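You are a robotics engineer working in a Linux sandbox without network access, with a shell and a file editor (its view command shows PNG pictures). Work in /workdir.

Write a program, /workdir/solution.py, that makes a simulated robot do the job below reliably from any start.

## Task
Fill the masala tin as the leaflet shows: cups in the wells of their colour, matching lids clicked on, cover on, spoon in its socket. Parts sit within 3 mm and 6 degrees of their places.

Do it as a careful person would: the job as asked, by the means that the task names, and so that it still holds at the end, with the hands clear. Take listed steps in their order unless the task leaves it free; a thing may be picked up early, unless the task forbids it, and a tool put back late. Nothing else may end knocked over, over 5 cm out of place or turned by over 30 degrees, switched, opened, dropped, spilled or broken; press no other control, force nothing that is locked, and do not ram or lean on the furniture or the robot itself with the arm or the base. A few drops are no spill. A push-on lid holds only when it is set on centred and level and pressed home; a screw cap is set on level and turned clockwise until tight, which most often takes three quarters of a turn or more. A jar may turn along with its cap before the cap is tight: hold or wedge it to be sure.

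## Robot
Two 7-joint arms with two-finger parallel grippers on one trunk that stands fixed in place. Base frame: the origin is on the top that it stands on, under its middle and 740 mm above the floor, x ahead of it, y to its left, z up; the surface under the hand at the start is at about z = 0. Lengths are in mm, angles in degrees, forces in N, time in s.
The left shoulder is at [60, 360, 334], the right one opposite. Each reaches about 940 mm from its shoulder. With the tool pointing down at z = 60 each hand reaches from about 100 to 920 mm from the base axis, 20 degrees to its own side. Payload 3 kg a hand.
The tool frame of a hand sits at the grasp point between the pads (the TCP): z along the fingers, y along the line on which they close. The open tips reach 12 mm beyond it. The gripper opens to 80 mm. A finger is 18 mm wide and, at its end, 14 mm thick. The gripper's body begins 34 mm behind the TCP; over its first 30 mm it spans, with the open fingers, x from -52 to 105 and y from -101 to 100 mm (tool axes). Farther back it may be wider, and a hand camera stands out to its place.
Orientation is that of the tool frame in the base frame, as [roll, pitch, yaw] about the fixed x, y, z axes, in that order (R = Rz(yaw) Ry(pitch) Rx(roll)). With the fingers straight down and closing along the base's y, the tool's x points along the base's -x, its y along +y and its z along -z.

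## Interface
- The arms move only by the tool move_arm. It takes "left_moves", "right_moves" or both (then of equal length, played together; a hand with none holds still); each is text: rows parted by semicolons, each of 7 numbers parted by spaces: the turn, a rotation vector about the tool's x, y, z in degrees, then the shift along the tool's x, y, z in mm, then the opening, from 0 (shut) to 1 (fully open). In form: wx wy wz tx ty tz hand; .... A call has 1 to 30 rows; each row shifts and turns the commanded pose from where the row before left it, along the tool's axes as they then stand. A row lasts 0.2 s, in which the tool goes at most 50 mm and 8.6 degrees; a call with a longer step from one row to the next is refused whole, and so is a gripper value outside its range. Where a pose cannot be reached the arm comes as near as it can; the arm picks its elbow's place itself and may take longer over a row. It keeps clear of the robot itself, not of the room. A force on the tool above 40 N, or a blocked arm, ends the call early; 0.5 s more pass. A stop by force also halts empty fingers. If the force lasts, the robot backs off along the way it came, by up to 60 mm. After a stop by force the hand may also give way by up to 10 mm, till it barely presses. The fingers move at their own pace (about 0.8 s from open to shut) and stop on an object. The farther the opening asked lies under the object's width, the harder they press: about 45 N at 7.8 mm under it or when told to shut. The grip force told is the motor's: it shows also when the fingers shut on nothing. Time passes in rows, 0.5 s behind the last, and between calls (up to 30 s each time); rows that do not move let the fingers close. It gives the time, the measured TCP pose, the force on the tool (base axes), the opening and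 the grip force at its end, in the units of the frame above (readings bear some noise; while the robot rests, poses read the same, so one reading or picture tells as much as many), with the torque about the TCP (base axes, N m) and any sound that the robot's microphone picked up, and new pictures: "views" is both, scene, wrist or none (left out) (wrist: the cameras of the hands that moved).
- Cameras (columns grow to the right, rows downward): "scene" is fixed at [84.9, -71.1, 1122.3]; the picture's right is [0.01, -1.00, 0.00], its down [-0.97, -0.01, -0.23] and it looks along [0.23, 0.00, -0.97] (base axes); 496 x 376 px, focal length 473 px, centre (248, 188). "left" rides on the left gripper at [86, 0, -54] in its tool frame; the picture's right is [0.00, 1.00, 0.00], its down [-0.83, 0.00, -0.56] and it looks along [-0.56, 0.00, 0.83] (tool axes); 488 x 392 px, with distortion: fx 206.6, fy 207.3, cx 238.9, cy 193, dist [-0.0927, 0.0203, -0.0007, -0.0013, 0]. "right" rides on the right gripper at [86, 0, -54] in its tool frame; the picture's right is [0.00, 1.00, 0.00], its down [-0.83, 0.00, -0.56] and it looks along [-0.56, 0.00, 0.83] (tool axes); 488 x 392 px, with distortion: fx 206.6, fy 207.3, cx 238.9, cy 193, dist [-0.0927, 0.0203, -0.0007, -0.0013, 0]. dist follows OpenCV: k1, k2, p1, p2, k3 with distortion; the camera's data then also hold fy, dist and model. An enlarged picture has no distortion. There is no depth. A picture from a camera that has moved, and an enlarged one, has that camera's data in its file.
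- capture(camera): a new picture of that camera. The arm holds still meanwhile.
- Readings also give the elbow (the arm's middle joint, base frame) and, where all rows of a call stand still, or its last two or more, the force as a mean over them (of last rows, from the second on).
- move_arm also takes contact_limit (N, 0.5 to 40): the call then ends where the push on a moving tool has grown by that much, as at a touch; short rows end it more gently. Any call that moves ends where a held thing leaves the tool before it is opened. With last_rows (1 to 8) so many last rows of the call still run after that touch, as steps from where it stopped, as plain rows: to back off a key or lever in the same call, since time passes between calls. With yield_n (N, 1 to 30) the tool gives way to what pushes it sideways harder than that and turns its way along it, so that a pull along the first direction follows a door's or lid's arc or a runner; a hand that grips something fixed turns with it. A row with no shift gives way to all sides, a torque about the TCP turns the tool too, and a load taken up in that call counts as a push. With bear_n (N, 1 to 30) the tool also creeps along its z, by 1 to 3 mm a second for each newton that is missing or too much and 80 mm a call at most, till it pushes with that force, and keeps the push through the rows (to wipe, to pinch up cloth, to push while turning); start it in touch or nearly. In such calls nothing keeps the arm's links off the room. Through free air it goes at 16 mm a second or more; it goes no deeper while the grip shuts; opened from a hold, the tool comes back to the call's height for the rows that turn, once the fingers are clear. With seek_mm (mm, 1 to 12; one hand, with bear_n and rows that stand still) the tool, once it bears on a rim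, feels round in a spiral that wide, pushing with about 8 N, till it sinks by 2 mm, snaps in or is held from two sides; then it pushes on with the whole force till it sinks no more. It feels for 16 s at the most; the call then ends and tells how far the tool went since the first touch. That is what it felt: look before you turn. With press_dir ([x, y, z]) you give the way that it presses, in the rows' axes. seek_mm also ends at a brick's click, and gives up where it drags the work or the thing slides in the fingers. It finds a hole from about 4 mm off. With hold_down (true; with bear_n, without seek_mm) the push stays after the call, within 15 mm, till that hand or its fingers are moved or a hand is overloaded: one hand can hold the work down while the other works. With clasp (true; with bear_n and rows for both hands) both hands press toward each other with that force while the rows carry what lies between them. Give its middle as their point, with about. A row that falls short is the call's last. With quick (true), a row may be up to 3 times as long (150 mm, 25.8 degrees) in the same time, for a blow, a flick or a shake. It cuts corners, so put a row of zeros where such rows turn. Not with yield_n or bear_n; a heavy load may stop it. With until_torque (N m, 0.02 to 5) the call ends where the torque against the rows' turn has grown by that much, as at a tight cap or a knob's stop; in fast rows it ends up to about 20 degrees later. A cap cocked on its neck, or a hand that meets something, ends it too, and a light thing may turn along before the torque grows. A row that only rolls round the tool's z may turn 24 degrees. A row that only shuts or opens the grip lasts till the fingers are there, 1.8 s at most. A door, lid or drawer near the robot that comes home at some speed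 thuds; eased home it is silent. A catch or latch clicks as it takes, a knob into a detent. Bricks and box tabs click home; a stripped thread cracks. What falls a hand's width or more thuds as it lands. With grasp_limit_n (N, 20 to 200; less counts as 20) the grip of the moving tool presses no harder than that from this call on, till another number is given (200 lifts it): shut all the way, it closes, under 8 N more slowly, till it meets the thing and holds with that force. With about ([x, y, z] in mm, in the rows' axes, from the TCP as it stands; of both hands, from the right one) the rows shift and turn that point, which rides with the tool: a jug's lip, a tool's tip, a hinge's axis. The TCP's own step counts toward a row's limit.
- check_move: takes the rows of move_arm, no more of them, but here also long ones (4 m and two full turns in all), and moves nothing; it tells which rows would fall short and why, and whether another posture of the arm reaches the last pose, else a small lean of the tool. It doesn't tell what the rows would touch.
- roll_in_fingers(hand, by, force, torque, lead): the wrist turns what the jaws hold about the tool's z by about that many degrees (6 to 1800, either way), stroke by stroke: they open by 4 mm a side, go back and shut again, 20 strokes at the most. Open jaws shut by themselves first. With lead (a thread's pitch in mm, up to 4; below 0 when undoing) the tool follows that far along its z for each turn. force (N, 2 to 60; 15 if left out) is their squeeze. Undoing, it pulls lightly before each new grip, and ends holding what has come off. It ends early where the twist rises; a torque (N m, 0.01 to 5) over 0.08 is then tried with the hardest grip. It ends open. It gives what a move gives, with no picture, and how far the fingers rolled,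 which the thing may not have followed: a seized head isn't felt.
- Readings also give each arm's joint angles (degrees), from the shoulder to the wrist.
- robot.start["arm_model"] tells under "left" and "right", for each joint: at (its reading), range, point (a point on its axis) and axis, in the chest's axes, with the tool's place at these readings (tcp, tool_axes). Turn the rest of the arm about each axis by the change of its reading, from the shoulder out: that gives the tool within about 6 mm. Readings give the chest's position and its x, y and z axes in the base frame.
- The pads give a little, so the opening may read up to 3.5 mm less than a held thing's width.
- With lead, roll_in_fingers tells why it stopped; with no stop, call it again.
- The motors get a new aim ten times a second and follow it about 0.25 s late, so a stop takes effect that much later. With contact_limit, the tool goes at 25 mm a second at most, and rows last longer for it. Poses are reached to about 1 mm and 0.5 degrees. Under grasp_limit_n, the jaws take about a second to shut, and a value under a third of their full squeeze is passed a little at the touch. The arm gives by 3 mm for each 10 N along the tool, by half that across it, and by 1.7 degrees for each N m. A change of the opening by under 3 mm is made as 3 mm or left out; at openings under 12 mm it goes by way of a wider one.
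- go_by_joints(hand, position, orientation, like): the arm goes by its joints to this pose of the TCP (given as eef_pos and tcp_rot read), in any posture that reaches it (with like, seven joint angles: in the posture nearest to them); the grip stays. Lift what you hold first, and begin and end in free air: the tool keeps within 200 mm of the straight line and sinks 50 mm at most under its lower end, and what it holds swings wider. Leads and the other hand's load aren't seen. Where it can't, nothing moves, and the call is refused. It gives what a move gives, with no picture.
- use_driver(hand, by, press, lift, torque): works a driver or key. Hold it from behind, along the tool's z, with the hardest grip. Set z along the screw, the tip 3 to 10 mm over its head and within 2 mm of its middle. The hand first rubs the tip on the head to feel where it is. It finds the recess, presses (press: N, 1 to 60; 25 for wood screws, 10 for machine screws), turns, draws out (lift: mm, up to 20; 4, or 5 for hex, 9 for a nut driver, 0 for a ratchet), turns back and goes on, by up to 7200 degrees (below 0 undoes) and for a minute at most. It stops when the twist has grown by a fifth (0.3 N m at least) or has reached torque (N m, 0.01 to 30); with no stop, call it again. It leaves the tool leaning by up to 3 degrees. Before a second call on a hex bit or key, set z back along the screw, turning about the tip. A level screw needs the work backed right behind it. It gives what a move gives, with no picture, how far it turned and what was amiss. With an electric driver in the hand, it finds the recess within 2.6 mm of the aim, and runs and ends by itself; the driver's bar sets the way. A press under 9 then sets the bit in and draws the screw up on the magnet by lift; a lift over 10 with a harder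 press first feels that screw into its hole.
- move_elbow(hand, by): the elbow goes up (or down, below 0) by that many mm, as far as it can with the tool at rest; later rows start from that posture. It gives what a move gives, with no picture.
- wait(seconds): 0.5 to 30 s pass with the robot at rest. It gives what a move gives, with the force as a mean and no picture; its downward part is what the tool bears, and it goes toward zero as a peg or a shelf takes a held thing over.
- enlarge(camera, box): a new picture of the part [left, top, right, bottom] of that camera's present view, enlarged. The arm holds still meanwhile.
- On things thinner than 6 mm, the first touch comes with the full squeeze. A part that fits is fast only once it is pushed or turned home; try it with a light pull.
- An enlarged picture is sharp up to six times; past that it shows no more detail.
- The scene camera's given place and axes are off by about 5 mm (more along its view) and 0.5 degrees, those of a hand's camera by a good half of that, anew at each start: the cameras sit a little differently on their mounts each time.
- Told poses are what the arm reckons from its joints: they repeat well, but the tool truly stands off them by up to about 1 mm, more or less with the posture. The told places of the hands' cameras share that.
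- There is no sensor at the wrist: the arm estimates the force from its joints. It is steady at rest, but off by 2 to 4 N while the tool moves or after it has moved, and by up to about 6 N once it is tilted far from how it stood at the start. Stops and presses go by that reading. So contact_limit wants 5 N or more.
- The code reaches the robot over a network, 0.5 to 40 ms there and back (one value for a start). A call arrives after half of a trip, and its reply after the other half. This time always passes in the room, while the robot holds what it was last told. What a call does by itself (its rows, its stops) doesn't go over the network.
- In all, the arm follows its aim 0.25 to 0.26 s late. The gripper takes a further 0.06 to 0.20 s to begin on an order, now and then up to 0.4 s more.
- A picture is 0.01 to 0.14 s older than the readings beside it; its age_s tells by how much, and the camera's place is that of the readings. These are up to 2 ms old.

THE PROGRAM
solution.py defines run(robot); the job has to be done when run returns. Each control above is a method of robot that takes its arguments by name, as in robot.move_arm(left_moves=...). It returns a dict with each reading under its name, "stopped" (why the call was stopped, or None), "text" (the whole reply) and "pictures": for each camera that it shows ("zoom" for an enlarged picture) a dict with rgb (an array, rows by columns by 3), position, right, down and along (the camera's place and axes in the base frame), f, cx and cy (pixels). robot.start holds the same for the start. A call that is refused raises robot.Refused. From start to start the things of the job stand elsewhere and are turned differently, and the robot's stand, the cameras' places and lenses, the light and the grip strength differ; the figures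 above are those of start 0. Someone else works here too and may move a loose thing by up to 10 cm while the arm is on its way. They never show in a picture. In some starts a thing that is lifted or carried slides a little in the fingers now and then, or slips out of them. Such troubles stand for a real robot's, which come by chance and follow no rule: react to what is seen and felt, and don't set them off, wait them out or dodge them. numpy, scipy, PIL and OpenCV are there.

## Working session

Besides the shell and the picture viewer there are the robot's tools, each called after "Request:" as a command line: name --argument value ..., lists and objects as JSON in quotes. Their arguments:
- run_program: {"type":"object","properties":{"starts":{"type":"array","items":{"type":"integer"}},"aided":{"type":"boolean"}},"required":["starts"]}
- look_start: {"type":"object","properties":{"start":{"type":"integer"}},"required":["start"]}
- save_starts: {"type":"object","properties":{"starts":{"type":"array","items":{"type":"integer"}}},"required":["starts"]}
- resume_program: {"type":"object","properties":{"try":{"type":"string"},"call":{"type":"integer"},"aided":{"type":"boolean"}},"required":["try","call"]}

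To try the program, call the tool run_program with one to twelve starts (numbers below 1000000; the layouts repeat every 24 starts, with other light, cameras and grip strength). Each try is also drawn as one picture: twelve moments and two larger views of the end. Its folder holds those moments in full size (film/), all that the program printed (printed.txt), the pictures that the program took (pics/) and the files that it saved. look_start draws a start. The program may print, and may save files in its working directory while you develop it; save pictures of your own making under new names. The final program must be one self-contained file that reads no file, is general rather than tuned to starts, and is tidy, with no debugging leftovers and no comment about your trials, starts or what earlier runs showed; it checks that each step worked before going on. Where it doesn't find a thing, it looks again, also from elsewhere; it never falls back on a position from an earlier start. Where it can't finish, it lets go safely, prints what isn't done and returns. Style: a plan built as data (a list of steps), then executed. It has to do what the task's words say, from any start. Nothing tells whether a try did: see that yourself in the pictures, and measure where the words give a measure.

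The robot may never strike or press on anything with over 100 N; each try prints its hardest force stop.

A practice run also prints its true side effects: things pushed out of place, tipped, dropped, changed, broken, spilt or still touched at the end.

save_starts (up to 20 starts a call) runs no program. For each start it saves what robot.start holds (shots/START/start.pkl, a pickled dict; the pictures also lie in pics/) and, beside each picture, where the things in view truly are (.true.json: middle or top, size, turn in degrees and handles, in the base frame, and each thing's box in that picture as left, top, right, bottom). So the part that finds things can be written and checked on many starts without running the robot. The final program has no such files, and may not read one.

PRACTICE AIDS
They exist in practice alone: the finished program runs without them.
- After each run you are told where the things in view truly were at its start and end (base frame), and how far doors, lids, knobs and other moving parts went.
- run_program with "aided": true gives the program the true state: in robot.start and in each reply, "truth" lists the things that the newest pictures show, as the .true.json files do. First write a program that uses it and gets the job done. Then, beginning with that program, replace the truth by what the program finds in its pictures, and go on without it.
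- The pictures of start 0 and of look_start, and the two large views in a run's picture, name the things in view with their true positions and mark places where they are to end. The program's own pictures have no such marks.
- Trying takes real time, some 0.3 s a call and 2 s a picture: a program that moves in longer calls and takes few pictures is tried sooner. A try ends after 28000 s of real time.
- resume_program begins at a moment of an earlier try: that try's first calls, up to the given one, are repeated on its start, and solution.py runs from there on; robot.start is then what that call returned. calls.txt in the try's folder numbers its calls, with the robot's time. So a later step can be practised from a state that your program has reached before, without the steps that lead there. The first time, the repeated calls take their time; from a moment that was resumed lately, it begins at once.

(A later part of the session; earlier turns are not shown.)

```bash
cd /workdir && cat src/60_eyes.py; cat dev/peck.py; cat dev/dbg.py; cat dev/mk.sh dev/lg.sh
```

```text
# ------------------------------------------------------------- finding things

# Level edges by which each kind of thing is first picked out on a chart.
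MARKS = {
    "tin": np.vstack([circle((RIM_RADIUS + RIM_BORE) / 2, RIM_TOP, spacing=1), circle(WELL_RADIUS, WELL_TOP, spacing=0.5)]),
    "cover": np.vstack([circle(radius, COVER_TOP, spacing=1) for radius in (COVER_WINDOW, COVER_RADIUS - 1)]),
    "cup": circle(CUP_LIP, CUP_HEIGHT, spacing=1),
    "lid": np.vstack([circle(LID_RADIUS, LID_TOP - 2, spacing=1), circle(LID_KNOB, LID_HEIGHT, spacing=1)]),
}
MARKS["closed tin"] = MARKS["cover"] + (0, 0, TIN_LEDGE, 0, 0, 0)
# The spoon is picked out by its shape: a patch of points round it, and which of them lie on it.
SPOON_PATCH = np.array(list(product(np.arange(HANDLE_END - 13, BOWL_END + 13, CELL), np.arange(-21, 22, CELL))))
SPOON_SHAPE = 1.0 * ((np.abs(SPOON_PATCH[:, 1]) < np.interp(SPOON_PATCH[:, 0], *TAPER, left=0, right=0))
                     | (length((SPOON_PATCH - (BOWL_MIDDLE, 0)) / (BOWL_LENGTH, BOWL_WIDTH)) < 0.5))
PLAIN, SURE, DOUBTFUL, GONE = 0.7, 0.45, 0.35, 0.25      # for a Sight's score
OFF_COLOUR, OTHER_COLOUR = 0.36, 0.6      # for its misfit, on the bare table and among reflections


def look_alikes(kind, place):
    """Other places at which a thing shows many of the same edges: the spoon end for end, the tin a well further on."""
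    if kind == "spoon":
        return [place + (*(BOWL_END + HANDLE_END) * unit(place[3]), 0, 180, 0)]
    return [place + (*WELL_RING * unit(place[3] + turn), 0, 0, 0) for turn in range(30, 360, 60) if kind == "tin"]


class Eyes:
    """Takes pictures with the hands' cameras, and keeps the bench up to date from them."""

    def __init__(self, arms, bench):
        self.arms, self.bench = arms, bench

    def look(self, arm, box=None):
        reply = arm.call("capture", camera=arm.side) if box is None else arm.call("enlarge", camera=arm.side, box=box)
        picture = reply["pictures"][arm.side if box is None else "zoom"]
        pads = [(x, side * (arm.width / 2 + y), z, 6) for side, x, y, z in product((-1, 1), (-5, 5), (6, 13), (7.5, 0, -7))]
        hand = np.vstack([hand_spheres(arm.width), pads])
        hand[:, :3] = hand[:, :3] @ arm.axes.T + arm.measured[:3]
        spheres = [POST_FOOT, POST_POLE, hand]
        for each in self.arms:
            links, grip = each.chain.spheres(each.joints[None], each.width)
            spheres += [links[0]] if each is arm else [links[0], grip[0]]
        spheres = np.vstack(spheres)
        view = View(picture, arm, spheres[length(spheres[:, :3] - picture["position"]) > spheres[:, 3] + 15])
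        for each in self.arms:
            if each.held:
                each.held.place = each.hold.place(each.measured)
        if box is None:
            view.balance(self.bench.tubes(), None)
        return view

    def look_closely(self, arm, point, zoom=2.2):
        """A picture, and an enlarged one about this point."""
        wide = self.look(arm)
        half = wide.size / (2 * zoom)
        middle = np.clip(wide.project(point), half, wide.size - half)
        close = self.look(arm, [int(edge) for edge in np.r_[middle - half, middle + half]])
        close.tone -= wide.cast
        return [wide, close]

    def shape(self, thing):
        return "closed tin" if thing.kind == "tin" and self.bench.things["cover"].home else thing.kind

    def sight(self, views, thing, place=None, shape=None):
        place = thing.place if place is None else place
        bench = self.bench.with_tin(place) if thing.kind == "tin" else self.bench
        return Sight(views, shape or self.shape(thing), place, bench.tubes(bench.things[thing.name]), bench.leaflet)

    def find_leaflet(self, views):
        """It hides a strip of the table as wide as itself."""
        bare, half = Chart(views).bareness(), LEAFLET_WIDTH / 2
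        points = np.array(list(product(np.arange(-half - 29, half + 30, CELL), np.arange(-59, 30, CELL))))
        hidden = (np.abs(points[:, 0]) < half) & (points[:, 1] < 0)
        weights = np.where(hidden, -0.5 / hidden.sum(), 0.5 / (~hidden).sum())
        found = peaks(lambda heading: correlate(bare, points @ [unit(heading), unit(heading + 90)], weights),
                      np.arange(60, 120, 1.5), 0.5, 1)
        if not found:
            raise Trouble("the leaflet wasn't seen")
        self.bench.leaflet = Leaflet(found[0][:2], found[0][3], half + 8)

    def candidates(self, views, thing, most):
        """Sights of what may be a thing of this kind on the table, away from the known things."""
        chart, spoon = Chart(views, self.bench.tubes(thing), self.bench.leaflet), thing.kind == "spoon"
        if spoon:
            warmth = chart.warmth(HANDLE_RADIUS)
            places = peaks(lambda heading: likeness(warmth, SPOON_PATCH @ [unit(heading), unit(heading + 90)], SPOON_SHAPE),
                           range(0, 360, 8), 0.6, most)
        else:
            places = peaks(lambda heading: chart.scores(MARKS[self.shape(thing)], heading),
                           (0 if thing.place is None else thing.place[3],), 0.25, most)
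        for place in places:
            sight = self.sight(views, thing, raised(place, HANDLE_RADIUS * spoon))
            turn = {"spoon": 8, "tin": 30}.get(thing.kind, 0)
            sight = self.sight(views, thing, sight.search((7, 7, 0, turn, 0)).place).refine((5, 5, 0, turn, 0))
            if sight.share > 0.55 and sight.score > (DOUBTFUL if spoon else SURE) and self.is_free(thing, sight.place):
                yield sight

    def is_free(self, thing, place):
        """No thing that is known takes up this place."""
        x, y, _, radius, _ = np.array(Thing(thing.kind, place=place).columns()).T
        return not any(np.any(np.hypot(x - there[0], y - there[1]) < radius + there[3] - 12)
                       for other in self.bench.trusted(thing) for there in other.columns() if there[4] > place[2] + 8)

    def find(self, views, kinds=("cover", "tin", "cup", "lid", "spoon")):
        """Give each lost thing that these views show its place."""
        for kind in kinds:
            lost = [thing for thing in self.bench.lost() if thing.kind == kind]
            if not lost:
                continue
            sights = list(self.candidates(views, lost[0], len(lost) + 9))
            misfits = np.array([[sight.misfit(thing) for sight in sights] for thing in lost])
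            for i, j in zip(*linear_sum_assignment(np.minimum(misfits, 0.6) - [sight.score for sight in sights])):
                if misfits[i, j] < OFF_COLOUR:
                    self.bench.put(lost[i], sights[j].place)

    def guesses(self, views, thing):
        """Where a fallen thing may be: where its level edges show at some height; for a cup on its side, its colour."""
        hiding, top = (self.bench.tubes(thing), self.bench.leaflet), KINDS[thing.kind].top
        chart = Chart(views, *hiding)
        upright = [raised(place, z + top) for z in range(0, 64, 9) for place in
                   peaks(lambda heading: chart.scores(MARKS[thing.kind] + (0, 0, z, 0, 0, 0), heading), (0,), 0.12, 12)]
        lying = [np.r_[place[:2] + top / 2 * unit(heading), z, 85 * unit(heading + 90)]
                 for z in (CUP_RADIUS, CUP_RADIUS + 12) if thing.kind == "cup"
                 for place in peaks(lambda heading: chart.tint(z + 10, PAINTS[thing.spice][0]), (0,), 0.2, 4)
                 for heading in range(0, 360, 30)]
        for places, most in ((upright, 6), (lying, 5)):
            slants = [Slant(views, thing.kind, place, *hiding) for place in places if self.is_likely(thing, place)]
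            chosen = []
            for slant in sorted(slants, key=lambda slant: slant.misfit(thing) - slant.match(slant.place, 6)):
                if len(chosen) < most and all(length((slant.place - other)[:3]) > 14 for other in chosen):
                    chosen.append(slant.place)
                    yield slant

    def is_likely(self, thing, top):
        """A fallen thing with its top here would be near where it fell, and wouldn't be just another one."""
        others = [raised(other.place, KINDS[other.kind].top) for other in self.bench.trusted(thing) if other.kind == thing.kind]
        return length((top - thing.place)[:2]) < 260 and all(length((top - other)[:3] * (1, 1, 0.6)) > 14 for other in others)

    def is_possible(self, thing, place):
        """At this place a round thing would be sunk neither in the table nor in another thing."""
        kind, axis = KINDS[thing.kind], thing_axes(place)[:, 2]
        lowest = place[2] + min(0, kind.top * axis[2]) - kind.columns[0][2] * length(axis[:2])
        waist = place[:3] + kind.waist * axis
        return lowest > -7 and not any(bore <= length(waist[:2] - (x, y)) < radius - 5 and waist[2] < top - 3
                                       for x, y, bore, radius, _, top in self.bench.tubes(thing))

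    def find_fallen(self, views, thing):
        """Look for a round thing that may lie askew or on others; tells whether it was found."""
        fits = []
        for guess in self.guesses(views, thing):
            fit = guess.settled(views, (9, 9, 8, 25, 25), (4, 4, 4, 10, 10))
            if length(fit.place[3:]) < 15:
                level = Slant(views, thing.kind, fit.place * (1, 1, 1, 0, 0), *guess.hiding)
                level = level.settled(views, (4, 4, 6, 0, 0), (3, 3, 3, 0, 0))
                fit = level if level.score > fit.score - 0.04 else fit
            else:
                fit = max(fit, fit.settled(views, (6, 6, 6, 18, 18), (4, 4, 4, 10, 10)), key=lambda fit: fit.score)
            fits += [fit, fit.reversed(views)] if thing.spice and fit.score > DOUBTFUL else [fit]
        fits = [fit for fit in fits if fit.share > 0.5 and fit.score > SURE and fit.misfit(thing) < OTHER_COLOUR
                and self.is_likely(thing, fit.place) and self.is_possible(thing, fit.resting)]
        if fits:        # of two that fit alike, the nearer and more upright one
            self.bench.put(thing, max(fits, key=lambda fit: fit.score - fit.misfit(thing) / 4
                                      - (fit.resting[4] + length((fit.place - thing.place)[:2])) / 3000).resting)
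        return bool(fits)

    def calibrate(self, views):
        """Seen from several sides the tin has to stand in one place, which tells how the cameras are mounted."""
        tin = self.bench.tin
        sights = {view: self.sight([view], tin).search((9, 9, 9, 4, 0)).refine((10, 10, 10, 5, 0)) for view in views}
        good = [view for view in views if sights[view].score > DOUBTFUL]
        while len(good) >= 3:
            # The unknowns are each camera's shift, which is drawn toward zero, and the tin's x and y.
            rates = np.vstack([np.hstack([-view.axes.T * (view.arm is arm) for arm in self.arms] + [np.eye(3, 2)]) for view in good])
            seen = np.hstack([sights[view].place[:3] for view in good])
            solution = np.linalg.lstsq(np.vstack([rates, 0.1 * np.eye(6, 8)]), np.r_[seen, np.zeros(6)], rcond=None)[0]
            errors = length((rates @ solution - seen).reshape(-1, 3))
            if errors.max() < 2.5:
                for arm, shift in zip(self.arms, solution[:6].reshape(2, 3)):
                    arm.mount = arm.mount + shift
                self.bench.put(tin, np.r_[solution[6:], 0, np.median([sights[view].place[3] for view in good]), 0])
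                return
            del good[errors.argmax()]
        tin.lost = True
        raise Trouble("the tin isn't where it was")

    def find_socket(self, views):
        """The wells repeat every sixth of a turn; the socket tells which way the tin faces."""
        tin = self.bench.tin
        self.bench.put(tin, max(turned(tin.place, tin.place[3] + np.arange(0, 360, 60)),
                                key=lambda place: self.sight(views, tin, place, "socket").search((3, 3, 0, 0, 0)).score))

    def read_wells(self, views):
        """Tell each spice's well by the colour of its label."""
        tin, label = self.bench.tin.place, np.vstack([ring(radius, WELL_FLOOR, 12) for radius in (8, 14)])
        tones = [np.median(np.vstack([view.tones(tin[:3] + (label + (*well, 0)) @ thing_axes(tin).T) for view in views]), 0)
                 for well in WELLS]
        gaps = [[tone_gap(tone, paints[0]) for tone in tones] for paints in PAINTS.values()]
        self.bench.wells = dict(zip(PAINTS, WELLS[linear_sum_assignment(gaps)[1]]))

    def confirm(self, views, thing, span=8):
        """Look for a thing about where it should be, and note its exact place; tells whether it is there."""
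        turn = {"spoon": 8, "tin": 4}.get(thing.kind, 0)
        sight = self.sight(views, thing).search((span, span, 0, turn, 0)).refine((5, 5, 0, turn, 0))
        thing.lost = sight.score < (DOUBTFUL if turn else SURE) or sight.misfit(thing) > OTHER_COLOUR
        for place in look_alikes(thing.kind, sight.place) if sight.score < PLAIN else ():
            thing.lost |= self.sight(views, thing, place).search((span, span, 0, turn, 0)).score > sight.score
        if not thing.lost:
            self.bench.put(thing, sight.place)
        return not thing.lost

    def review(self, views, target):
        """Make sure of a thing that is to be taken, and of the loose things in plain view round it."""
        self.confirm(views, target)
        eye = views[0].eye
        for thing in self.bench.known(target):
            sight, away = self.sight(views, thing), length(thing.place[:2] - eye[:2])
            if thing.home or away > 350:
                continue
            if thing.kind in ("tin", "cover"):
                thing.lost |= sight.share > 0.3 and sight.search((8, 8, 0, 0, 0)).score < GONE
            elif length((thing.place - target.place)[:2]) < 170 and away < 1.2 * eye[2] and sight.share > 0.85:
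                self.confirm(views, thing)
        if self.bench.lost():
            raise Trouble(f"not where it was: {', '.join(thing.name for thing in self.bench.lost())}")

    def in_hand(self, views, arm, may_slide=True):
        """See how the thing sits in the fingers: as it was taken, unless it has clearly slid down. Tells if it is face down."""
        thing = arm.held
        sight = max((Sight(views, thing.kind, thing.place, flipped=flipped).search((3, 3, 0, 0, 0)).refine((2.5, 2.5, 0.7, 0, 0.7))
                     for flipped in {False, thing.kind == "spoon"}), key=lambda sight: sight.score - 0.04 * sight.flipped)
        if may_slide:
            slid = Sight(views, thing.kind, raised(thing.place, -9), flipped=sight.flipped).search((8, 8, 13, 0, 14))
            slid = Sight(views, thing.kind, slid.place, flipped=sight.flipped).refine((3, 3, 3, 0, 4))
            sight = slid if slid.score > sight.score + 0.1 else sight
        if sight.score < GONE:
            raise Trouble(f"the {thing.name} sits badly in the fingers")
        thing.place = sight.place
        arm.hold = arm.hold.between(thing.place, arm.measured)
        return sight.flipped



# ==== practice only: map where the spoon goes in
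PLAN[3:17]=[]
_lower=Job.lower_in
def lower_in(self,arm,goal):
    if arm.held.kind!='spoon': return _lower(self,arm,goal)
    hold=arm.hold
    arm.slide(np.r_[goal[:2],arm.pose[2],goal[3:]],shift=20); arm.slide(raised(goal,36),shift=5,touch=TOUCH)
    g2=self.aim(arm); log('## second aim',g2-goal); arm.hold=hold
    def peck(d):
        g=goal+np.r_[d,0,0,0]; arm.slide(raised(g,35.5)); m=arm.measured.copy(); t=arm.slide(raised(g,22),shift=1.5,touch=6); z=arm.measured[2]-goal[2]; f=arm.force.copy()
        arm.slide(raised(g,35.5),shift=10); log('## peck',np.array(d,float),(m-goal)[:2],'IN ' if z<26 else 'out',z,f,arm.width); return z<26
    ok=[d for d in [(0,0),(0,1.5),(0,-1.5),(1.5,0),(-1.5,0),(0,3),(0,-3),(3,0),(-3,0),(0,0)] if peck(d)]
    g2=self.aim(arm); log('## third aim',g2-goal); arm.hold=hold
    return _lower(self,arm,goal+np.r_[np.mean(ok or [(0,0)],0),0,0,0])
Job.lower_in=lower_in


# ==== debug wrapper
import pickle, time, traceback
def log(*a):
    s=' '.join(str(np.round(x,1).tolist()).replace(', ',',') if isinstance(x,np.ndarray) else (f'{x:.2f}' if isinstance(x,(float,np.floating)) else str(x)) for x in a)
    open('log.txt','a').write(s+'\n')
def extra(r): return [l for l in r['text'].split('\n') if not l.startswith(('t:','left_','right_','chest','left joints','right joints','pictures','stops so far'))]
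TRUTH={}; SEEN=[]; JOB=[]; NPIC=[0]; T0=[0]
NAME={'masala tin base':'tin','masala tin cover':'cover','spice spoon':'spoon'}
def true_place(n):
    t=TRUTH.get(n)
    if t is None or n not in SEEN: return None
    c=np.array(t['centre'][:2])
    if n=='tin': return np.r_[c-14.5*unit(t['yaw']),0,t['yaw'],0]
    return np.r_[c,t['foot_top_z'][0],t['yaw'],t['tilt']]
def err(t):
    p=true_place(t.name)
    if p is None or t.place is None: return '?'
    q=t.place[:3].copy()
    if t.kind=='spoon': q=q+thing_axes(t.place)@(12.5,0,0); return f"{np.round(q-TRUTH['spoon']['centre'],1)} tilt {p[4]} yaw {p[3]}"
    return f'{np.round(q-p[:3],1)} tilt {p[4]:.0f}'
_call=Arm.call
def call(self,control,**k):
    try: r=_call(self,control,**k)
    except Refusal as e: log('   refused' if control=='go_by_joints' else '##  REFUSED',control,str(e)[-40:],np.array(k.get('position',0))); raise
    T0[0]=r.get('t',T0[0])
    if 'truth' in r and r.get('pictures'):
        t=r['truth']; t=t['things'] if isinstance(t,dict) else t
        TRUTH.update({NAME.get(x['name'],x['name']):x for x in t}); SEEN[:]=[NAME.get(x['name'],x['name']) for x in t]
    if control in('move_arm','go_by_joints'):
        log('     ',self.side[0],control[:4],r['t'],self.measured,'F',self.force,'w',self.width,{a:b for a,b in k.items() if a in('contact_limit','bear_n','seek_mm')} or '',extra(r) or '')
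    if control=='check_move' and 'every row is in reach' not in r['text']: log('## check',r['text'][:300].replace('\n',' | '))
    if control in('capture','enlarge'): self.pic=list(r['pictures'].values())[0]
    return r
Arm.call=call
_look=Eyes.look
def look(self,arm,box=None):
    v=_look(self,arm,box); q=dict(arm.pic); q['rgb']=cv2.imencode('.png',q['rgb'])[1]; b=self.bench
    with open('d.pkl','ab') as f: pickle.dump(dict(n=NPIC[0],t=T0[0],tag=STEP[0],zoom=box is not None,side=arm.side,pose=arm.measured,axes=arm.axes,width=arm.width,joints=[a.joints for a in self.arms],pic=q,spheres=v.spheres,cast=v.cast,mounts=[a.mount for a in self.arms],truth=dict(TRUTH),seen=list(SEEN),held=arm.held and arm.held.name,hold=arm.hold and (arm.hold.offset,arm.hold.turn,arm.hold.lean),things={n:(None if t.place is None else t.place.copy(),t.home,t.lost) for n,t in b.things.items()},wells=b.wells,leaflet=(b.leaflet.foot,b.leaflet.along,b.leaflet.half)),f)
    log('      pic',NPIC[0]); NPIC[0]+=1
    return v
Eyes.look=look
STEP=['']
def wrapm(cls,name,after=None,before=None):
    f=getattr(cls,name)
    def g(self,*a,**k):
        pre=before(self,*a) if before else None
        t0=time.process_time(); r=f(self,*a,**k)
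        if after: after(self,r,pre,time.process_time()-t0,*a)
        return r
    setattr(cls,name,g)
LAST=[]
_refine=Sight.refine
def refine(self,spread): r=_refine(self,spread); LAST.append(self); del LAST[:-3]; return r
Sight.refine=refine
wrapm(Eyes,'find',lambda s,r,pre,dt,*a: log('#  find',r,f'{dt:.0f}s',[f'{t.name}:'+('LOST' if t.lost else f'{t.place[:3].round()} {err(t)}' if len(pre)<4 else err(t)[:-7]) for t in pre]),lambda s,*a:s.bench.lost())
wrapm(Eyes,'calibrate',lambda s,r,pre,dt,v: log('#  calib',len(v),[a.mount.round(1).tolist() for a in s.arms],s.bench.tin.place,err(s.bench.tin)))
wrapm(Eyes,'read_wells',lambda s,r,pre,dt,v: log('#  wells',s.bench.tin.place,true_place('tin'),{k:int(round(bearing(w))) for k,w in s.bench.wells.items()},s.bench.leaflet))
wrapm(Eyes,'confirm',lambda s,r,pre,dt,v,t,*a: log('   ' if r else '## ','confirm',t.name,r,LAST[-1].score,LAST[-1].misfit(t),'by',(LAST[-1].place-pre)[:4],'err',err(t)),lambda s,v,t,*a:t.place.copy())
wrapm(Eyes,'in_hand',lambda s,r,pre,dt,v,arm: log("## SLID" if r or abs(arm.held.place-pre)[[2,4]].max()>3 else "   ","in hand",r,[round(x.score,2) for x in LAST[-3:]],(arm.held.place-pre),'err',err(arm.held)),lambda s,v,arm:arm.held.place.copy())
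wrapm(Eyes,'find_fallen',lambda s,r,pre,dt,v,t: log('## fallen',t.name,r,len(v),f'{dt:.0f}s',t.place,'true',TRUTH.get(t.name) and (TRUTH[t.name]['centre'],TRUTH[t.name]['foot_top_z'],TRUTH[t.name]['tilt'],t.name in SEEN)))
wrapm(Job,'take',None,lambda s,t,tr: log('#  take',t.name,tr.arm.side,t.place,'lean',tr.hold.lean,'turn',tr.hold.turn,'h',tr.heading,'merit',tr.merit,'to',tr.way[-1]))
wrapm(Job,'lower_in',lambda s,r,pre,dt,arm,goal: log('#  lower',r,'dz',(arm.measured-goal)[2],'dxy',(arm.measured-goal)[:2],'snap',arm.snapped))
wrapm(Job,'is_home',lambda s,r,pre,dt,v,t: log('#  ' if r else '## ','is_home',t.name,r,LAST[-1].score,(LAST[-1].place-t.place)[:2],'err',err(t)))
for _n in ('homeward','aside','is_handy','put_away'): wrapm(Planner,_n,lambda s,r,pre,dt,*a,_n=_n: dt>6 and log('   plan',_n,f'{dt:.0f}s',r is not None))
_attempt=attempt
def attempt(job,title,step,*a):
    STEP[0]=title; log('# STEP',title,T0[0]); JOB[:]=[job]
    return _attempt(job,title,step,*a)
_print=print
def print(*a): log('## PRINT',T0[0],*a); _print(*a)
_run=run
def run(robot):
    try: _run(robot)
    except Exception: log('## CRASH',traceback.format_exc()); raise
    log('# END',T0[0],[f'{t.name}:{err(t)}' for t in JOB[0].bench.things.values() if t.kind in('spoon','cover','tin')])
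#!/bin/bash
cd /workdir; cat src/[0-9]*.py "$@" > solution.py; python3 -m pyflakes solution.py 2>/dev/null | head; python3 -c "import solution"; rm -rf __pycache__
#!/bin/bash
# short log of runs
for d in /workdir/runs/$1*; do echo "=== $d"; grep -v '^      ' $d/log.txt | grep -v -e '^#  find' -e '^#  calib' -e '^#  wells' | cut -c1-${2:-190}; done
```

```bash
cd /workdir && grep -h '^# END' runs/0{2[0-9],3[01]}_*/log.txt | wc -l; ls runs/030_start45; for d in runs/0{1[5-9],2[0-9],3[01]}_*; do f=$d/log.txt; [ -f $f ] && grep '^# END' $f | sed -e 's/cover:[^,]*,//' | cut -c1-170 | sed "s|^|${d#runs/} |"; done | tail -70
```

```text
56
calls.txt
d.pkl
film
film.png
log.txt
pics
printed.txt
solution.py
016_start20 # END 255.40 ['tin:[-1.4 -0.2  0. ] tilt 0', ' 'spoon:[ -91.5 -675.6  740. ] tilt 90.0 yaw -106.0']
016_start5 # END 87.60 ['tin:[-0.3  0.5  0. ] tilt 0', ' 'spoon:[-103.  -421.2    0. ] tilt 90.0 yaw -172.0']
017_start20 # END 164.30 ['tin:[-0.7  0.5  0. ] tilt 0', ' 'spoon:[-0.7  9.7 -5.3] tilt 45.0 yaw 92.0']
017_start7 # END 124.40 ['tin:[-2.2 -0.9  0. ] tilt 0', ' 'spoon:[-1.   0.8  1.1] tilt 45.0 yaw 88.0']
018_start20 # END 153.20 ['tin:[ 1.3 -0.3  0. ] tilt 0', ' 'spoon:[ 1.2 -0.7 -0.5] tilt 0.0 yaw -92.0']
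018_start7 # END 123.60 ['tin:[-2.2 -0.6  0. ] tilt 0', ' 'spoon:[-0.5 -1.   2.9] tilt 45.0 yaw 88.0']
019_start5 # END 798.50 ['tin:[-3.7 -0.1  0. ] tilt 0', ' 'spoon:[ -1.   -0.6 -95.5] tilt 0.0 yaw -89.0']
019_start7 # END 1002.20 ['tin:[-1.7  0.3  0. ] tilt 0', ' 'spoon:[-0.8 -0.9  0. ] tilt 90.0 yaw -159.0']
020_start24 # END 658.60 ['tin:[-0.2  1.1  0. ] tilt 0', ' 'spoon:[  0.1   0.6 -94.5] tilt 1.0 yaw -90.0']
020_start25 # END 820.10 ['tin:[-1.7  1.   0. ] tilt 0', ' 'spoon:[ -1.8   2.5 -96.5] tilt 1.0 yaw -90.0']
020_start26 # END 475.00 ['tin:[ 1.3 -0.2  0. ] tilt 0', ' 'spoon:?']
020_start27 # END 786.20 ['tin:[ 0.9 -0.2  0. ] tilt 0', ' 'spoon:[-110.3  -95.  -120.9] tilt 45.0 yaw 87.0']
020_start28 # END 1442.40 ['tin:[-0.8  0.7  0. ] tilt 0', ' 'spoon:[2.3 2.8 0. ] tilt 90.0 yaw -72.0']
020_start30 # END 712.90 ['tin:[-1.1  1.   0. ] tilt 0', ' 'spoon:[ -0.3   2.7 -95.5] tilt 0.0 yaw -81.0']
020_start31 # END 716.60 ['tin:[-1.1  0.2  0. ] tilt 0', ' 'spoon:[ -40.5   71.2 -179.2] tilt 45.0 yaw 89.0']
020_start32 # END 328.60 ['tin:[1.  0.8 0. ] tilt 0', ' 'spoon:[-8.5  7.3  0. ] tilt 90.0 yaw 175.0']
025_start26 # END 643.90 ['tin:[2.5 0.7 0. ] tilt 0', ' 'spoon:[  0.5   1.9 -93.5] tilt 0.0 yaw -83.0']
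025_start27 # END 257.50 ['tin:[ 0.6 -0.7  0. ] tilt 0', ' 'spoon:[-0.1 -3.   0. ] tilt 90.0 yaw -162.0']
025_start28 # END 534.00 ['tin:[ 0.2 -0.7  0. ] tilt 0', ' 'spoon:[-5.7 -3.7  0. ] tilt 90.0 yaw -117.0']
025_start31 # END 93.70 ['tin:[-0.2 -0.7  0. ] tilt 0', ' 'spoon:[ 2.7 -0.5  0. ] tilt 90.0 yaw -159.0']
025_start32 # END 706.20 ['tin:[0.9 0.5 0. ] tilt 0', ' 'spoon:[ -1.6   1.  -98.5] tilt 3.0 yaw -88.0']
025_start33 # END 690.20 ['tin:[-0.1  1.5  0. ] tilt 0', ' 'spoon:[ -0.8   2.  -96.5] tilt 1.0 yaw -88.0']
025_start34 # END 709.80 ['tin:[-0.3  1.9  0. ] tilt 0', ' 'spoon:[ -0.5 -11.  -34.3] tilt 15.0 yaw -92.0']
025_start35 # END 627.30 ['tin:[-0.2  1.4  0. ] tilt 0', ' 'spoon:[  0.5   3.9 -95.5] tilt 1.0 yaw -91.0']
026_start27 # END 1042.00 ['tin:[-1.1  0.4  0. ] tilt 0', ' 'spoon:[ 0.3 -0.5  0. ] tilt 90.0 yaw -162.0']
026_start28 # END 548.50 ['tin:[-0.2  0.2  0. ] tilt 0', ' 'spoon:[-1.5 -0.6  0. ] tilt 90.0 yaw -72.0']
026_start31 # END 882.00 ['tin:[ 1.1 -0.9  0. ] tilt 0', ' 'spoon:[ 2.5 -0.7  0. ] tilt 90.0 yaw -159.0']
026_start32 # END 1649.80 ['tin:[1.4 1.  0. ] tilt 0', ' 'spoon:[  1.3   2.5 -96.5] tilt 0.0 yaw -90.0']
026_start34 # END 858.60 ['tin:[0.6 0.3 0. ] tilt 0', ' 'spoon:[ 0.2 -3.2  0. ] tilt 90.0 yaw -162.0']
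026_start36 # END 678.50 ['tin:[0.1 1.  0. ] tilt 0', ' 'spoon:[1.  1.1 0. ] tilt 90.0 yaw 153.0']
026_start37 # END 710.70 ['tin:[-0.7  0.2  0. ] tilt 0', ' 'spoon:[-1.8 -1.7  0. ] tilt 90.0 yaw 153.0']
026_start38 # END 246.60 ['tin:[-4.7 66.3  0. ] tilt 0', ' 'spoon:[-1.9 -3.3  0. ] tilt 90.0 yaw 153.0']
027_start27 # END 327.20 ['tin:[17.2 87.2  0. ] tilt 0', ' 'spoon:[ 0.9 -2.5  0. ] tilt 90.0 yaw -162.0']
027_start28 # END 581.20 ['tin:[-0.1 -2.2  0. ] tilt 0', ' 'spoon:[4.6 1.8 0. ] tilt 90.0 yaw -117.0']
027_start34 # END 1328.20 ['tin:[1.3 0.7 0. ] tilt 0', ' 'spoon:[ 2.  -0.2  0. ] tilt 90.0 yaw -117.0']
027_start36 # END 686.20 ['tin:[-0.3  0.5  0. ] tilt 0', ' 'spoon:[-1.9 -1.7  0. ] tilt 90.0 yaw 153.0']
027_start38 # END 856.90 ['tin:[-0.9  0.4  0. ] tilt 0', ' 'spoon:[-2.1 -4.   0. ] tilt 90.0 yaw 153.0']
027_start40 # END 989.80 ['tin:[-0.3 -0.3  0. ] tilt 0', ' 'spoon:[-0.1  0.   0. ] tilt 90.0 yaw -27.0']
028_start27 # END 673.10 ['tin:[-1.1 -0.   0. ] tilt 0', ' 'spoon:[ 0.4 -1.5  0. ] tilt 90.0 yaw -162.0']
028_start28 # END 718.70 ['tin:[-0.2 -0.9  0. ] tilt 0', ' 'spoon:[-1.5 -0.9  0. ] tilt 90.0 yaw -72.0']
028_start34 # END 1678.30 ['tin:[0.5 0.3 0. ] tilt 0', ' 'spoon:[5.  0.3 0. ] tilt 90.0 yaw -72.0']
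028_start36 # END 468.10 ['tin:[-0.3  0.7  0. ] tilt 0', ' 'spoon:[1.  0.4 0. ] tilt 90.0 yaw 153.0']
028_start38 # END 1123.60 ['tin:[-1.5  1.   0. ] tilt 0', ' 'spoon:[-1.  -3.1  0. ] tilt 90.0 yaw 153.0']
028_start40 # END 1184.60 ['tin:[-0.5 -1.6  0. ] tilt 0', ' 'spoon:[-0.2 -1.   0. ] tilt 90.0 yaw -28.0']
029_start27 # END 1679.60 ['tin:[-0.1 -0.1  0. ] tilt 0', ' 'spoon:[-8.4 -5.6  0. ] tilt 92.0 yaw -37.0']
029_start28 # END 1001.50 ['tin:[0.7 0.8 0. ] tilt 0', ' 'spoon:[-0.8  0.4 -0.5] tilt 0.0 yaw -92.0']
029_start34 # END 1886.90 ['tin:[1.1 0.9 0. ] tilt 0', ' 'spoon:[1.2 2.4 0. ] tilt 90.0 yaw 18.0']
029_start36 # END 1097.50 ['tin:[0.8 1.9 0. ] tilt 0', ' 'spoon:[0.8 6.6 0. ] tilt 90.0 yaw -161.0']
029_start38 # END 874.00 ['tin:[ 51.  -33.3   0. ] tilt 0', ' 'spoon:[-1.8 -2.8  0. ] tilt 90.0 yaw 153.0']
029_start40 # END 581.60 ['tin:[ 0.1 -0.6  0. ] tilt 0', ' 'spoon:[3.4 3.2 0. ] tilt 90.0 yaw -28.0']
030_start41 # END 695.80 ['tin:[-0.  -1.1  0. ] tilt 0', ' 'spoon:[-0.2 -0.4 -0.5] tilt 0.0 yaw -88.0']
030_start42 # END 786.60 ['tin:[0.4 1.3 0. ] tilt 0', ' 'spoon:[-0.6  0.8 -0.5] tilt 0.0 yaw -91.0']
030_start43 # END 829.20 ['tin:[0.6 1.8 0. ] tilt 0', ' 'spoon:[ 0.2  0.4 -0.5] tilt 0.0 yaw -93.0']
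030_start44 # END 668.90 ['tin:[1.7 2.  0. ] tilt 0', ' 'spoon:[ 0.2  0.7 -0.5] tilt 0.0 yaw -92.0']
030_start45 # END 715.70 ['tin:[1.7 0.7 0. ] tilt 0', ' 'spoon:[ 0.9  0.8 -0.5] tilt 0.0 yaw -81.0']
030_start46 # END 757.00 ['tin:[2.1 1.5 0. ] tilt 0', ' 'spoon:[ 1.9  1.1 -0.5] tilt 0.0 yaw -92.0']
030_start47 # END 721.60 ['tin:[2.7 0.4 0. ] tilt 0', ' 'spoon:[ 0.3  0.  -0.5] tilt 0.0 yaw -91.0']
030_start50 # END 712.00 ['tin:[3.8 0.4 0. ] tilt 0', ' 'spoon:[ 0.2  0.5 -0.5] tilt 0.0 yaw -85.0']
031_start41 # END 247.90 ['tin:[0.2 0.6 0. ] tilt 0', ' 'spoon:[ 0.1 -0.8 -0.5] tilt 0.0 yaw -88.0']
031_start42 # END 226.00 ['tin:[-0.3  1.7  0. ] tilt 0', ' 'spoon:[-1.   1.2 -0.5] tilt 0.0 yaw -90.0']
031_start45 # END 215.80 ['tin:[-0.3 -0.7  0. ] tilt 0', ' 'spoon:[   0.8    3.7 -200. ] tilt 46.0 yaw 90.0']
031_start46 # END 362.60 ['tin:[1.9 2.9 0. ] tilt 0', ' 'spoon:[-2.5 -0.5  0. ] tilt 90.0 yaw 92.0']
031_start47 # END 404.20 ['tin:[2.  1.4 0. ] tilt 0', ' 'spoon:[ 0.2  1.9 -0.5] tilt 0.0 yaw -84.0']
031_start50 # END 251.10 ['tin:[0.7 2.1 0. ] tilt 0', ' 'spoon:[ 3.1  1.4 -0.5] tilt 4.0 yaw -95.0']
```

```bash
cd /workdir && grep -n -A14 'take spoon' runs/031_start45/log.txt | cut -c1-200 | tail -8; grep -n -m3 -B6 'PRINT' runs/031_start45/log.txt | cut -c1-260 | head -30; echo; grep -n -B3 -A12 -m1 'PRINT' runs/031_start46/log.txt | cut -c1-220
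```

```text
128-      r move 165.30 [442.7,-346.8,103.9,305.4,0.0] F [-0.6,-0.5,0.3] w 45.90  
129-      r move 168.20 [443.0,-347.1,44.0,305.3,-0.4] F [-1.1,-0.4,0.7] w 45.90 {'contact_limit': 8.0} 
130-      pic 35
131-    confirm spoon True 0.78 0.06 by [-0.1,-0.6,0.0,-0.7] err [-0.3 -1.7  0. ] tilt 90.0 yaw 66.0
132-      r move 170.10 [442.9,-348.3,13.7,305.3,-0.4] F [-1.7,-0.8,0.6] w 45.90 {'contact_limit': 8.0} 
133-      r move 171.70 [442.9,-348.3,13.7,305.3,-0.4] F [-1.9,-0.8,0.6] w 10.50  
134-      r move 172.60 [442.9,-348.3,13.7,305.3,-0.4] F [-1.7,-0.9,0.9] w 20.50  
135-      r move 173.50 [442.9,-348.3,13.7,305.3,-0.4] F [-1.9,-0.6,0.7] w 10.50  
97-      r move 124.50 [449.5,-25.4,205.6,450.3,-44.7] F [1.5,0.6,2.3] w 46.20  
98-      r move 126.50 [449.4,-117.6,298.6,450.3,-44.7] F [0.3,1.7,1.3] w 46.20  
99-      r go_b 128.60 [459.4,-390.2,123.5,396.0,27.1] F [-0.7,0.6,0.6] w 46.20  
100-      r go_b 131.00 [340.1,-499.9,599.7,335.2,-0.1] F [-0.4,0.2,-0.9] w 46.20  
101-      l move 137.70 [337.7,-154.2,193.9,282.4,4.4] F [0.8,-0.1,-0.5] w 21.10  
102-      l move 138.60 [327.7,-169.7,190.4,266.3,0.4] F [2.5,0.4,-0.2] w 0.00  ['stopped in row 3 (left hand): the held thing left the tool; the commanded pose is now the measured one']
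103:## PRINT 138.60 spoon into its socket: the spoon slipped
--
143-      pic 39
144-    in hand False [0.67, 0.53, 0.66] [0.2,-0.6,0.3,0.0,-0.8] err [ 0.1 -0.   1. ] tilt 46.0 yaw 90.0
145-      l move 188.70 [450.6,14.7,233.5,449.6,44.6] F [0.2,2.0,1.8] w 52.90 {'contact_limit': 8.0} 
146-      l move 189.80 [450.6,14.7,233.4,449.6,44.6] F [0.1,1.8,1.7] w 21.30  
147-      r move 190.90 [449.9,-25.7,203.6,450.2,-44.9] F [0.7,0.1,2.6] w 46.20  
148-      r move 192.40 [449.2,-78.7,256.2,449.7,-45.0] F [1.3,0.7,2.4] w 46.20  ['right hand out of reach, approached as far as the arm can: row 5 (row 5: joint 5, 6 at its end (1 is at the shoulder); short by 18.0 mm and 0.0 degrees)']
149:## PRINT 192.40 spoon into its socket: the right arm was held up: out of reach
150-      l move 193.20 [450.6,14.4,233.4,449.6,44.6] F [0.2,2.0,1.3] w 21.30  
151-      l move 199.90 [450.9,14.7,89.9,449.7,44.6] F [0.3,2.3,3.6] w 21.10 {'contact_limit': 8.0} ["stopped in row 30 (left hand): the force on the tool changed by as much as was asked; the commanded pose now lies on the row's line, as far along as the tool 
152-      l move 201.40 [450.1,14.6,90.2,449.6,44.6] F [-1.0,1.9,3.6] w 30.00  
153-      l move 202.30 [449.6,13.7,120.1,449.6,44.6] F [0.4,1.0,1.9] w 30.00  
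154-      r move 203.00 [448.0,-84.0,261.9,449.3,-45.0] F [0.4,0.8,2.2] w 46.20  ['right hand out of reach, approached as far as the arm can: row 1 (row 1: joint 5, 6 at its end (1 is at the shoulder); short by 11.0 mm and 1.0 degrees)']
155:## PRINT 203.00 spoon into its socket: the right arm was held up: out of reach

238-    confirm tin True 0.57 0.00 by [0.0,-0.1,0.0,0.0] err [1.9 2.9 0. ] tilt 0
239-## second aim [-0.4,0.4,-0.3,0.0,-0.3]
240-      l move 281.10 [339.0,-300.2,156.7,268.8,-1.1] F [-0.2,0.4,3.6] w 21.60  ['stopped in row 1 (left hand): the force on the tool passed its limit at 42 N (the readings are from after the stop); the commanded pose 
241:## PRINT 281.10 spoon into its socket: the left arm was held up: stopped in row 1 (left hand): the force on the tool passed its limit at 42 N (the readings are from after the stop); the commanded pose is now the meas
242-      l move 282.50 [339.4,-300.2,156.8,268.8,-1.3] F [0.9,-0.2,2.6] w 21.60  
243-      l move 283.60 [339.6,-301.1,156.6,268.8,-1.4] F [-0.2,0.0,2.2] w 21.30 {'contact_limit': 8.0} ["stopped in row 3 (left hand): the force on the tool changed by as much as was asked; the commanded pose now lies o
244-      l move 284.50 [339.8,-300.0,156.4,268.8,-1.4] F [-1.7,-0.1,1.0] w 30.30  
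245-      l move 285.50 [340.0,-299.7,186.1,268.8,-1.4] F [0.7,1.5,0.7] w 30.30  
246-      l move 286.80 [340.0,-299.8,186.1,268.8,-1.4] F [-0.1,0.0,1.1] w 79.80  
247-      l go_b 289.30 [410.0,130.4,339.4,360.1,-0.1] F [0.0,-0.8,1.0] w 79.80  
248-      pic 43
249-      l go_b 290.90 [410.0,130.1,339.6,360.0,34.1] F [-0.6,-0.2,1.5] w 79.80  
250-      pic 44
251-      l go_b 293.70 [409.9,480.2,339.8,360.0,33.9] F [1.4,-0.4,1.2] w 79.80  
252-      pic 45
253-      l go_b 295.40 [339.8,499.3,600.4,384.8,0.0] F [0.0,-0.6,1.0] w 79.80  
```

```bash
cd /workdir && sed -n 84,103p runs/031_start45/log.txt | cut -c1-230; grep -e 'wells' -e 'is_home' runs/031_start45/log.txt | cut -c1-150; sed -n 228,240p runs/031_start46/log.txt | cut -c1-200
```

```text
      r move 106.60 [553.5,1.1,14.2,319.7,-0.3] F [-0.7,-0.1,0.4] w 20.20  
      r move 107.50 [553.5,1.1,14.2,319.7,-0.3] F [-0.5,0.0,0.2] w 10.30  
      r move 108.60 [552.8,2.2,77.8,319.7,-0.3] F [0.0,0.9,-0.7] w 10.30  
      r move 114.20 [449.3,-25.3,206.5,449.7,-44.7] F [1.6,1.0,1.8] w 10.30  
      pic 23
      pic 24
      l move 115.30 [340.0,499.8,600.1,385.1,0.0] F [1.4,-0.5,0.0] w 52.90  
      l go_b 117.70 [450.2,70.7,288.9,449.7,45.6] F [-0.4,1.9,1.6] w 52.90  
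      pic 25
      pic 26
    in hand False [0.68, 0.53, 0.68] [0.2,-1.9,-1.7,0.0,-0.6] err [-0.4 -0.3  1. ] tilt 46.0 yaw 90.0
      l move 122.30 [449.3,14.2,234.8,449.7,45.0] F [0.3,1.4,1.0] w 52.90 {'contact_limit': 8.0} 
      l move 123.40 [449.4,14.3,234.8,449.7,45.0] F [1.2,1.4,1.1] w 21.10  
      r move 124.50 [449.5,-25.4,205.6,450.3,-44.7] F [1.5,0.6,2.3] w 46.20  
      r move 126.50 [449.4,-117.6,298.6,450.3,-44.7] F [0.3,1.7,1.3] w 46.20  
      r go_b 128.60 [459.4,-390.2,123.5,396.0,27.1] F [-0.7,0.6,0.6] w 46.20  
      r go_b 131.00 [340.1,-499.9,599.7,335.2,-0.1] F [-0.4,0.2,-0.9] w 46.20  
      l move 137.70 [337.7,-154.2,193.9,282.4,4.4] F [0.8,-0.1,-0.5] w 21.10  
      l move 138.60 [327.7,-169.7,190.4,266.3,0.4] F [2.5,0.4,-0.2] w 0.00  ['stopped in row 3 (left hand): the held thing left the tool; the commanded pose is now the measured one']
## PRINT 138.60 spoon into its socket: the spoon slipped
#  wells [338.3,-39.7,0.0,265.0,0.0] [338.3,-39.6,0.0,-95.0,0.0] {'masala': 0, 'fennel': -30, 'chilli': 30, 'turmeric': 90, 'coriander': 150, 'cumin':
#   is_home cover True 0.89 [-0.9,-0.4] err [-0.1 -0.3  0. ] tilt 0
      l move 275.50 [338.8,-291.8,190.7,268.9,0.5] F [0.6,1.3,1.3] w 21.30  
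      pic 39
      pic 40
    in hand False [0.0, 0.64, 0.64] [-1.8,-0.7,0.3,0.0,0.3] err [ 0.  -6.4 -2.9] tilt 13.0 yaw -99.0
    confirm tin True 0.64 0.00 by [-1.6,1.0,0.0,1.1] err [1.8 3.1 0. ] tilt 0
      l move 277.10 [340.4,-291.1,190.2,268.9,-0.2] F [0.1,-1.1,2.1] w 21.30  
      l move 279.30 [340.5,-290.9,160.4,268.9,-0.2] F [1.7,0.7,1.7] w 21.30 {'contact_limit': 8.0} ["stopped in row 9 (left hand): the force on the tool changed by as much as was asked; the commanded 
      pic 41
      pic 42
    in hand False [0.91, 0.57, 0.58] [0.4,0.3,0.3,0.0,0.3] err [ 0.1 -7.8 -2.8] tilt 14.0 yaw -99.0
    confirm tin True 0.57 0.00 by [0.0,-0.1,0.0,0.0] err [1.9 2.9 0. ] tilt 0
## second aim [-0.4,0.4,-0.3,0.0,-0.3]
      l move 281.10 [339.0,-300.2,156.7,268.8,-1.1] F [-0.2,0.4,3.6] w 21.60  ['stopped in row 1 (left hand): the force on the tool passed its limit at 42 N (the readings are from after the stop); the
```

```bash
cd /workdir && cat dev/vb2.py dev/ed.py; cat dev/p9.py | head -30; cat dev/drop.py dev/drop2.py
```

```text
import glob,pickle,time,sys
exec(''.join(open(f).read() for f in sorted(glob.glob('/workdir/src/[0-7]*.py'))))
from ds import *
np.set_printoptions(suppress=True,linewidth=200,precision=1)
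class R: pass
def arms_of(start):
    r=R(); r.start=pickle.load(open(f'/workdir/shots/{start%24}/start.pkl','rb')); return [Arm(r,x) for x in SIDES]
def view(d,arms,mounts=None):
    a=arms[SIDES.index(d['side'])]
    for x,m in zip(arms,mounts or d['mounts']): x.mount=m
    v=View(d['pic'],a,d['spheres']); v.colour=d['pic']['rgb'].astype('f4'); v.cast=d['cast']; v.tone-=d['cast']; return v
def views(D,idx,arms):
    out=[]
    for i in idx:
        v=view(D[i],arms,D[-1]['mounts'])
        if D[i]['zoom']: v.tone-=D[i-1]['cast']
        out.append(v)
    return out
def bench_of(d):
    b=Bench()
    for n,(p,h,l) in d['things'].items():
        t=b.things[n]; t.place,t.home,t.lost=(None if p is None else p.copy()),h,l
    b.wells=d['wells']; b.leaflet=Leaflet(*d['leaflet']); return b
def tplace(d,n):
    t=d['truth'][n]; c=np.array(t['centre'][:2])
    if n=='tin': return np.r_[c-14.5*unit(t['yaw']),0,t['yaw'],0]
    return np.r_[c,t['foot_top_z'][0],0,0]
def draw(v,pts,sc=2,im=None,col=(0,255,0)):
    if im is None: im=cv2.resize(np.clip(255*(v.colour/255)**.7,0,255).astype('u1'),None,fx=sc,fy=sc,interpolation=cv2.INTER_CUBIC)
    for u in v.project(pts): cv2.circle(im,tuple(int(x*16) for x in (u+.5)*sc-.5),12,col,-1,cv2.LINE_AA,4)
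    return im
def sub(p,a,b):
    p='/workdir/'+p; s=open(p).read(); assert s.count(a)==1,(p,s.count(a),a); open(p,'w').write(s.replace(a,b))
def between(p,a,z,b):
    """replace from the start of a up to (not including) z"""
    p='/workdir/'+p; s=open(p).read(); assert s.count(a)==1,(p,s.count(a),a); i=s.index(a); j=s.index(z,i) if z else len(s); open(p,'w').write(s[:i]+b+s[j:])
from p8 import *
for run,n in CASES[int(sys.argv[1])::2]:
    P,th=stuck(run,n); t0=time.time(); tr=P.aside(th)
    print(run,n,th.place,tr and (tr.arm.side,tr.hold.anyhow,tr.hold.opening,np.array(tr.hold.offset),round(tr.hold.lean),'dh',round(float(wrap(tr.heading-th.place[3]))),round(tr.merit),tr.way[-1]),f'{time.time()-t0:.0f}s',flush=True)

# ==== practice only: let things fall on purpose
DONE=set(); RNG=[]; P_DROP={'cup':.6,'lid':.6,'cover':.7,'spoon':0}
_slide=Arm.slide
def slide(self,*way,**k):
    t=self.held
    if t is not None and len(way)==2 and not k and t.name not in DONE and length(way[-1][:2]-JOB[0].bench.tin.place[:2])<140:
        if not RNG: RNG.append(np.random.default_rng(int(abs(self.robot.start['left_eef_pos'][0]*1000+self.robot.start['pictures']['scene']['position'][0]*977))))
        rng=RNG[0]; DONE.add(t.name)
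        if rng.random()<P_DROP[t.kind]:
            rows,poses=self.rows(way,ROW_SHIFT,ROW_TURN)
            d=length(poses[:,:2]-poses[-1,:2]); i=int(np.abs(d-rng.uniform(15,200)).argmin())
            rows=rows[:i+1]+[' '.join(r.split()[:6]+[f'{(self.width+14)/80:.3f}']) for r in (rows[i+1:]+['0 0 0 0 0 0 0']*2)[:2]]
            for f in range(0,len(rows),30): self.call('move_arm',**{f'{self.side}_moves':';'.join(rows[f:f+30])})
            self.take_stock(); self.opening=1; self.fingers(0); log('## DROP',t.name,poses[i],'d',d[i]); self.check_grip()
    return _slide(self,*way,**k)
Arm.slide=slide

# ==== practice only: let the cover and the spoon fall, and misplace the tin in the program's mind
DONE=set(); RNG=[]
def rng(robot):
    if not RNG: RNG.append(np.random.default_rng(int(abs(robot.start['left_eef_pos'][0]*1000+robot.start['pictures']['scene']['position'][0]*977))))
    return RNG[0]
_slide=Arm.slide
def slide(self,*way,**k):
    t=self.held
    if t is not None and not k and t.name not in DONE and ((t.kind=='cover' and len(way)==2) or (t.kind=='spoon' and len(way)==3 and rng(self.robot).random()<.6)):
        DONE.add(t.name); rows,poses=self.rows(way,ROW_SHIFT,ROW_TURN); i=int(rng(self.robot).uniform(.2,1)*len(rows))
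        rows=rows[:i+1]+[' '.join(r.split()[:6]+[f'{(self.width+20)/80:.3f}']) for r in (rows[i+1:]+['0 0 0 0 0 0 0']*2)[:2]]
        for f in range(0,len(rows),30): self.call('move_arm',**{f'{self.side}_moves':';'.join(rows[f:f+30])})
        self.take_stock(); self.opening=1; self.fingers(0); log('## DROP',t.name,poses[i]); self.check_grip()
    return _slide(self,*way,**k)
Arm.slide=slide
_fetch=Job.fetch
def fetch(self,thing):
    r=rng(self.arms[0].robot); late=r.random()<.5
    def fake():
        if 'tin'+thing.name not in DONE and r.random()<(.3 if thing.kind in('cover','spoon') else .12):
            d=np.r_[r.uniform(15,90)*unit(r.uniform(0,360)),0,r.uniform(-12,12),0]; self.bench.put(self.bench.tin,self.bench.tin.place+d); log('## FAKE TIN',d)
        DONE.add('tin'+thing.name)
    fake(); return _fetch(self,thing)
Job.fetch=fetch
```

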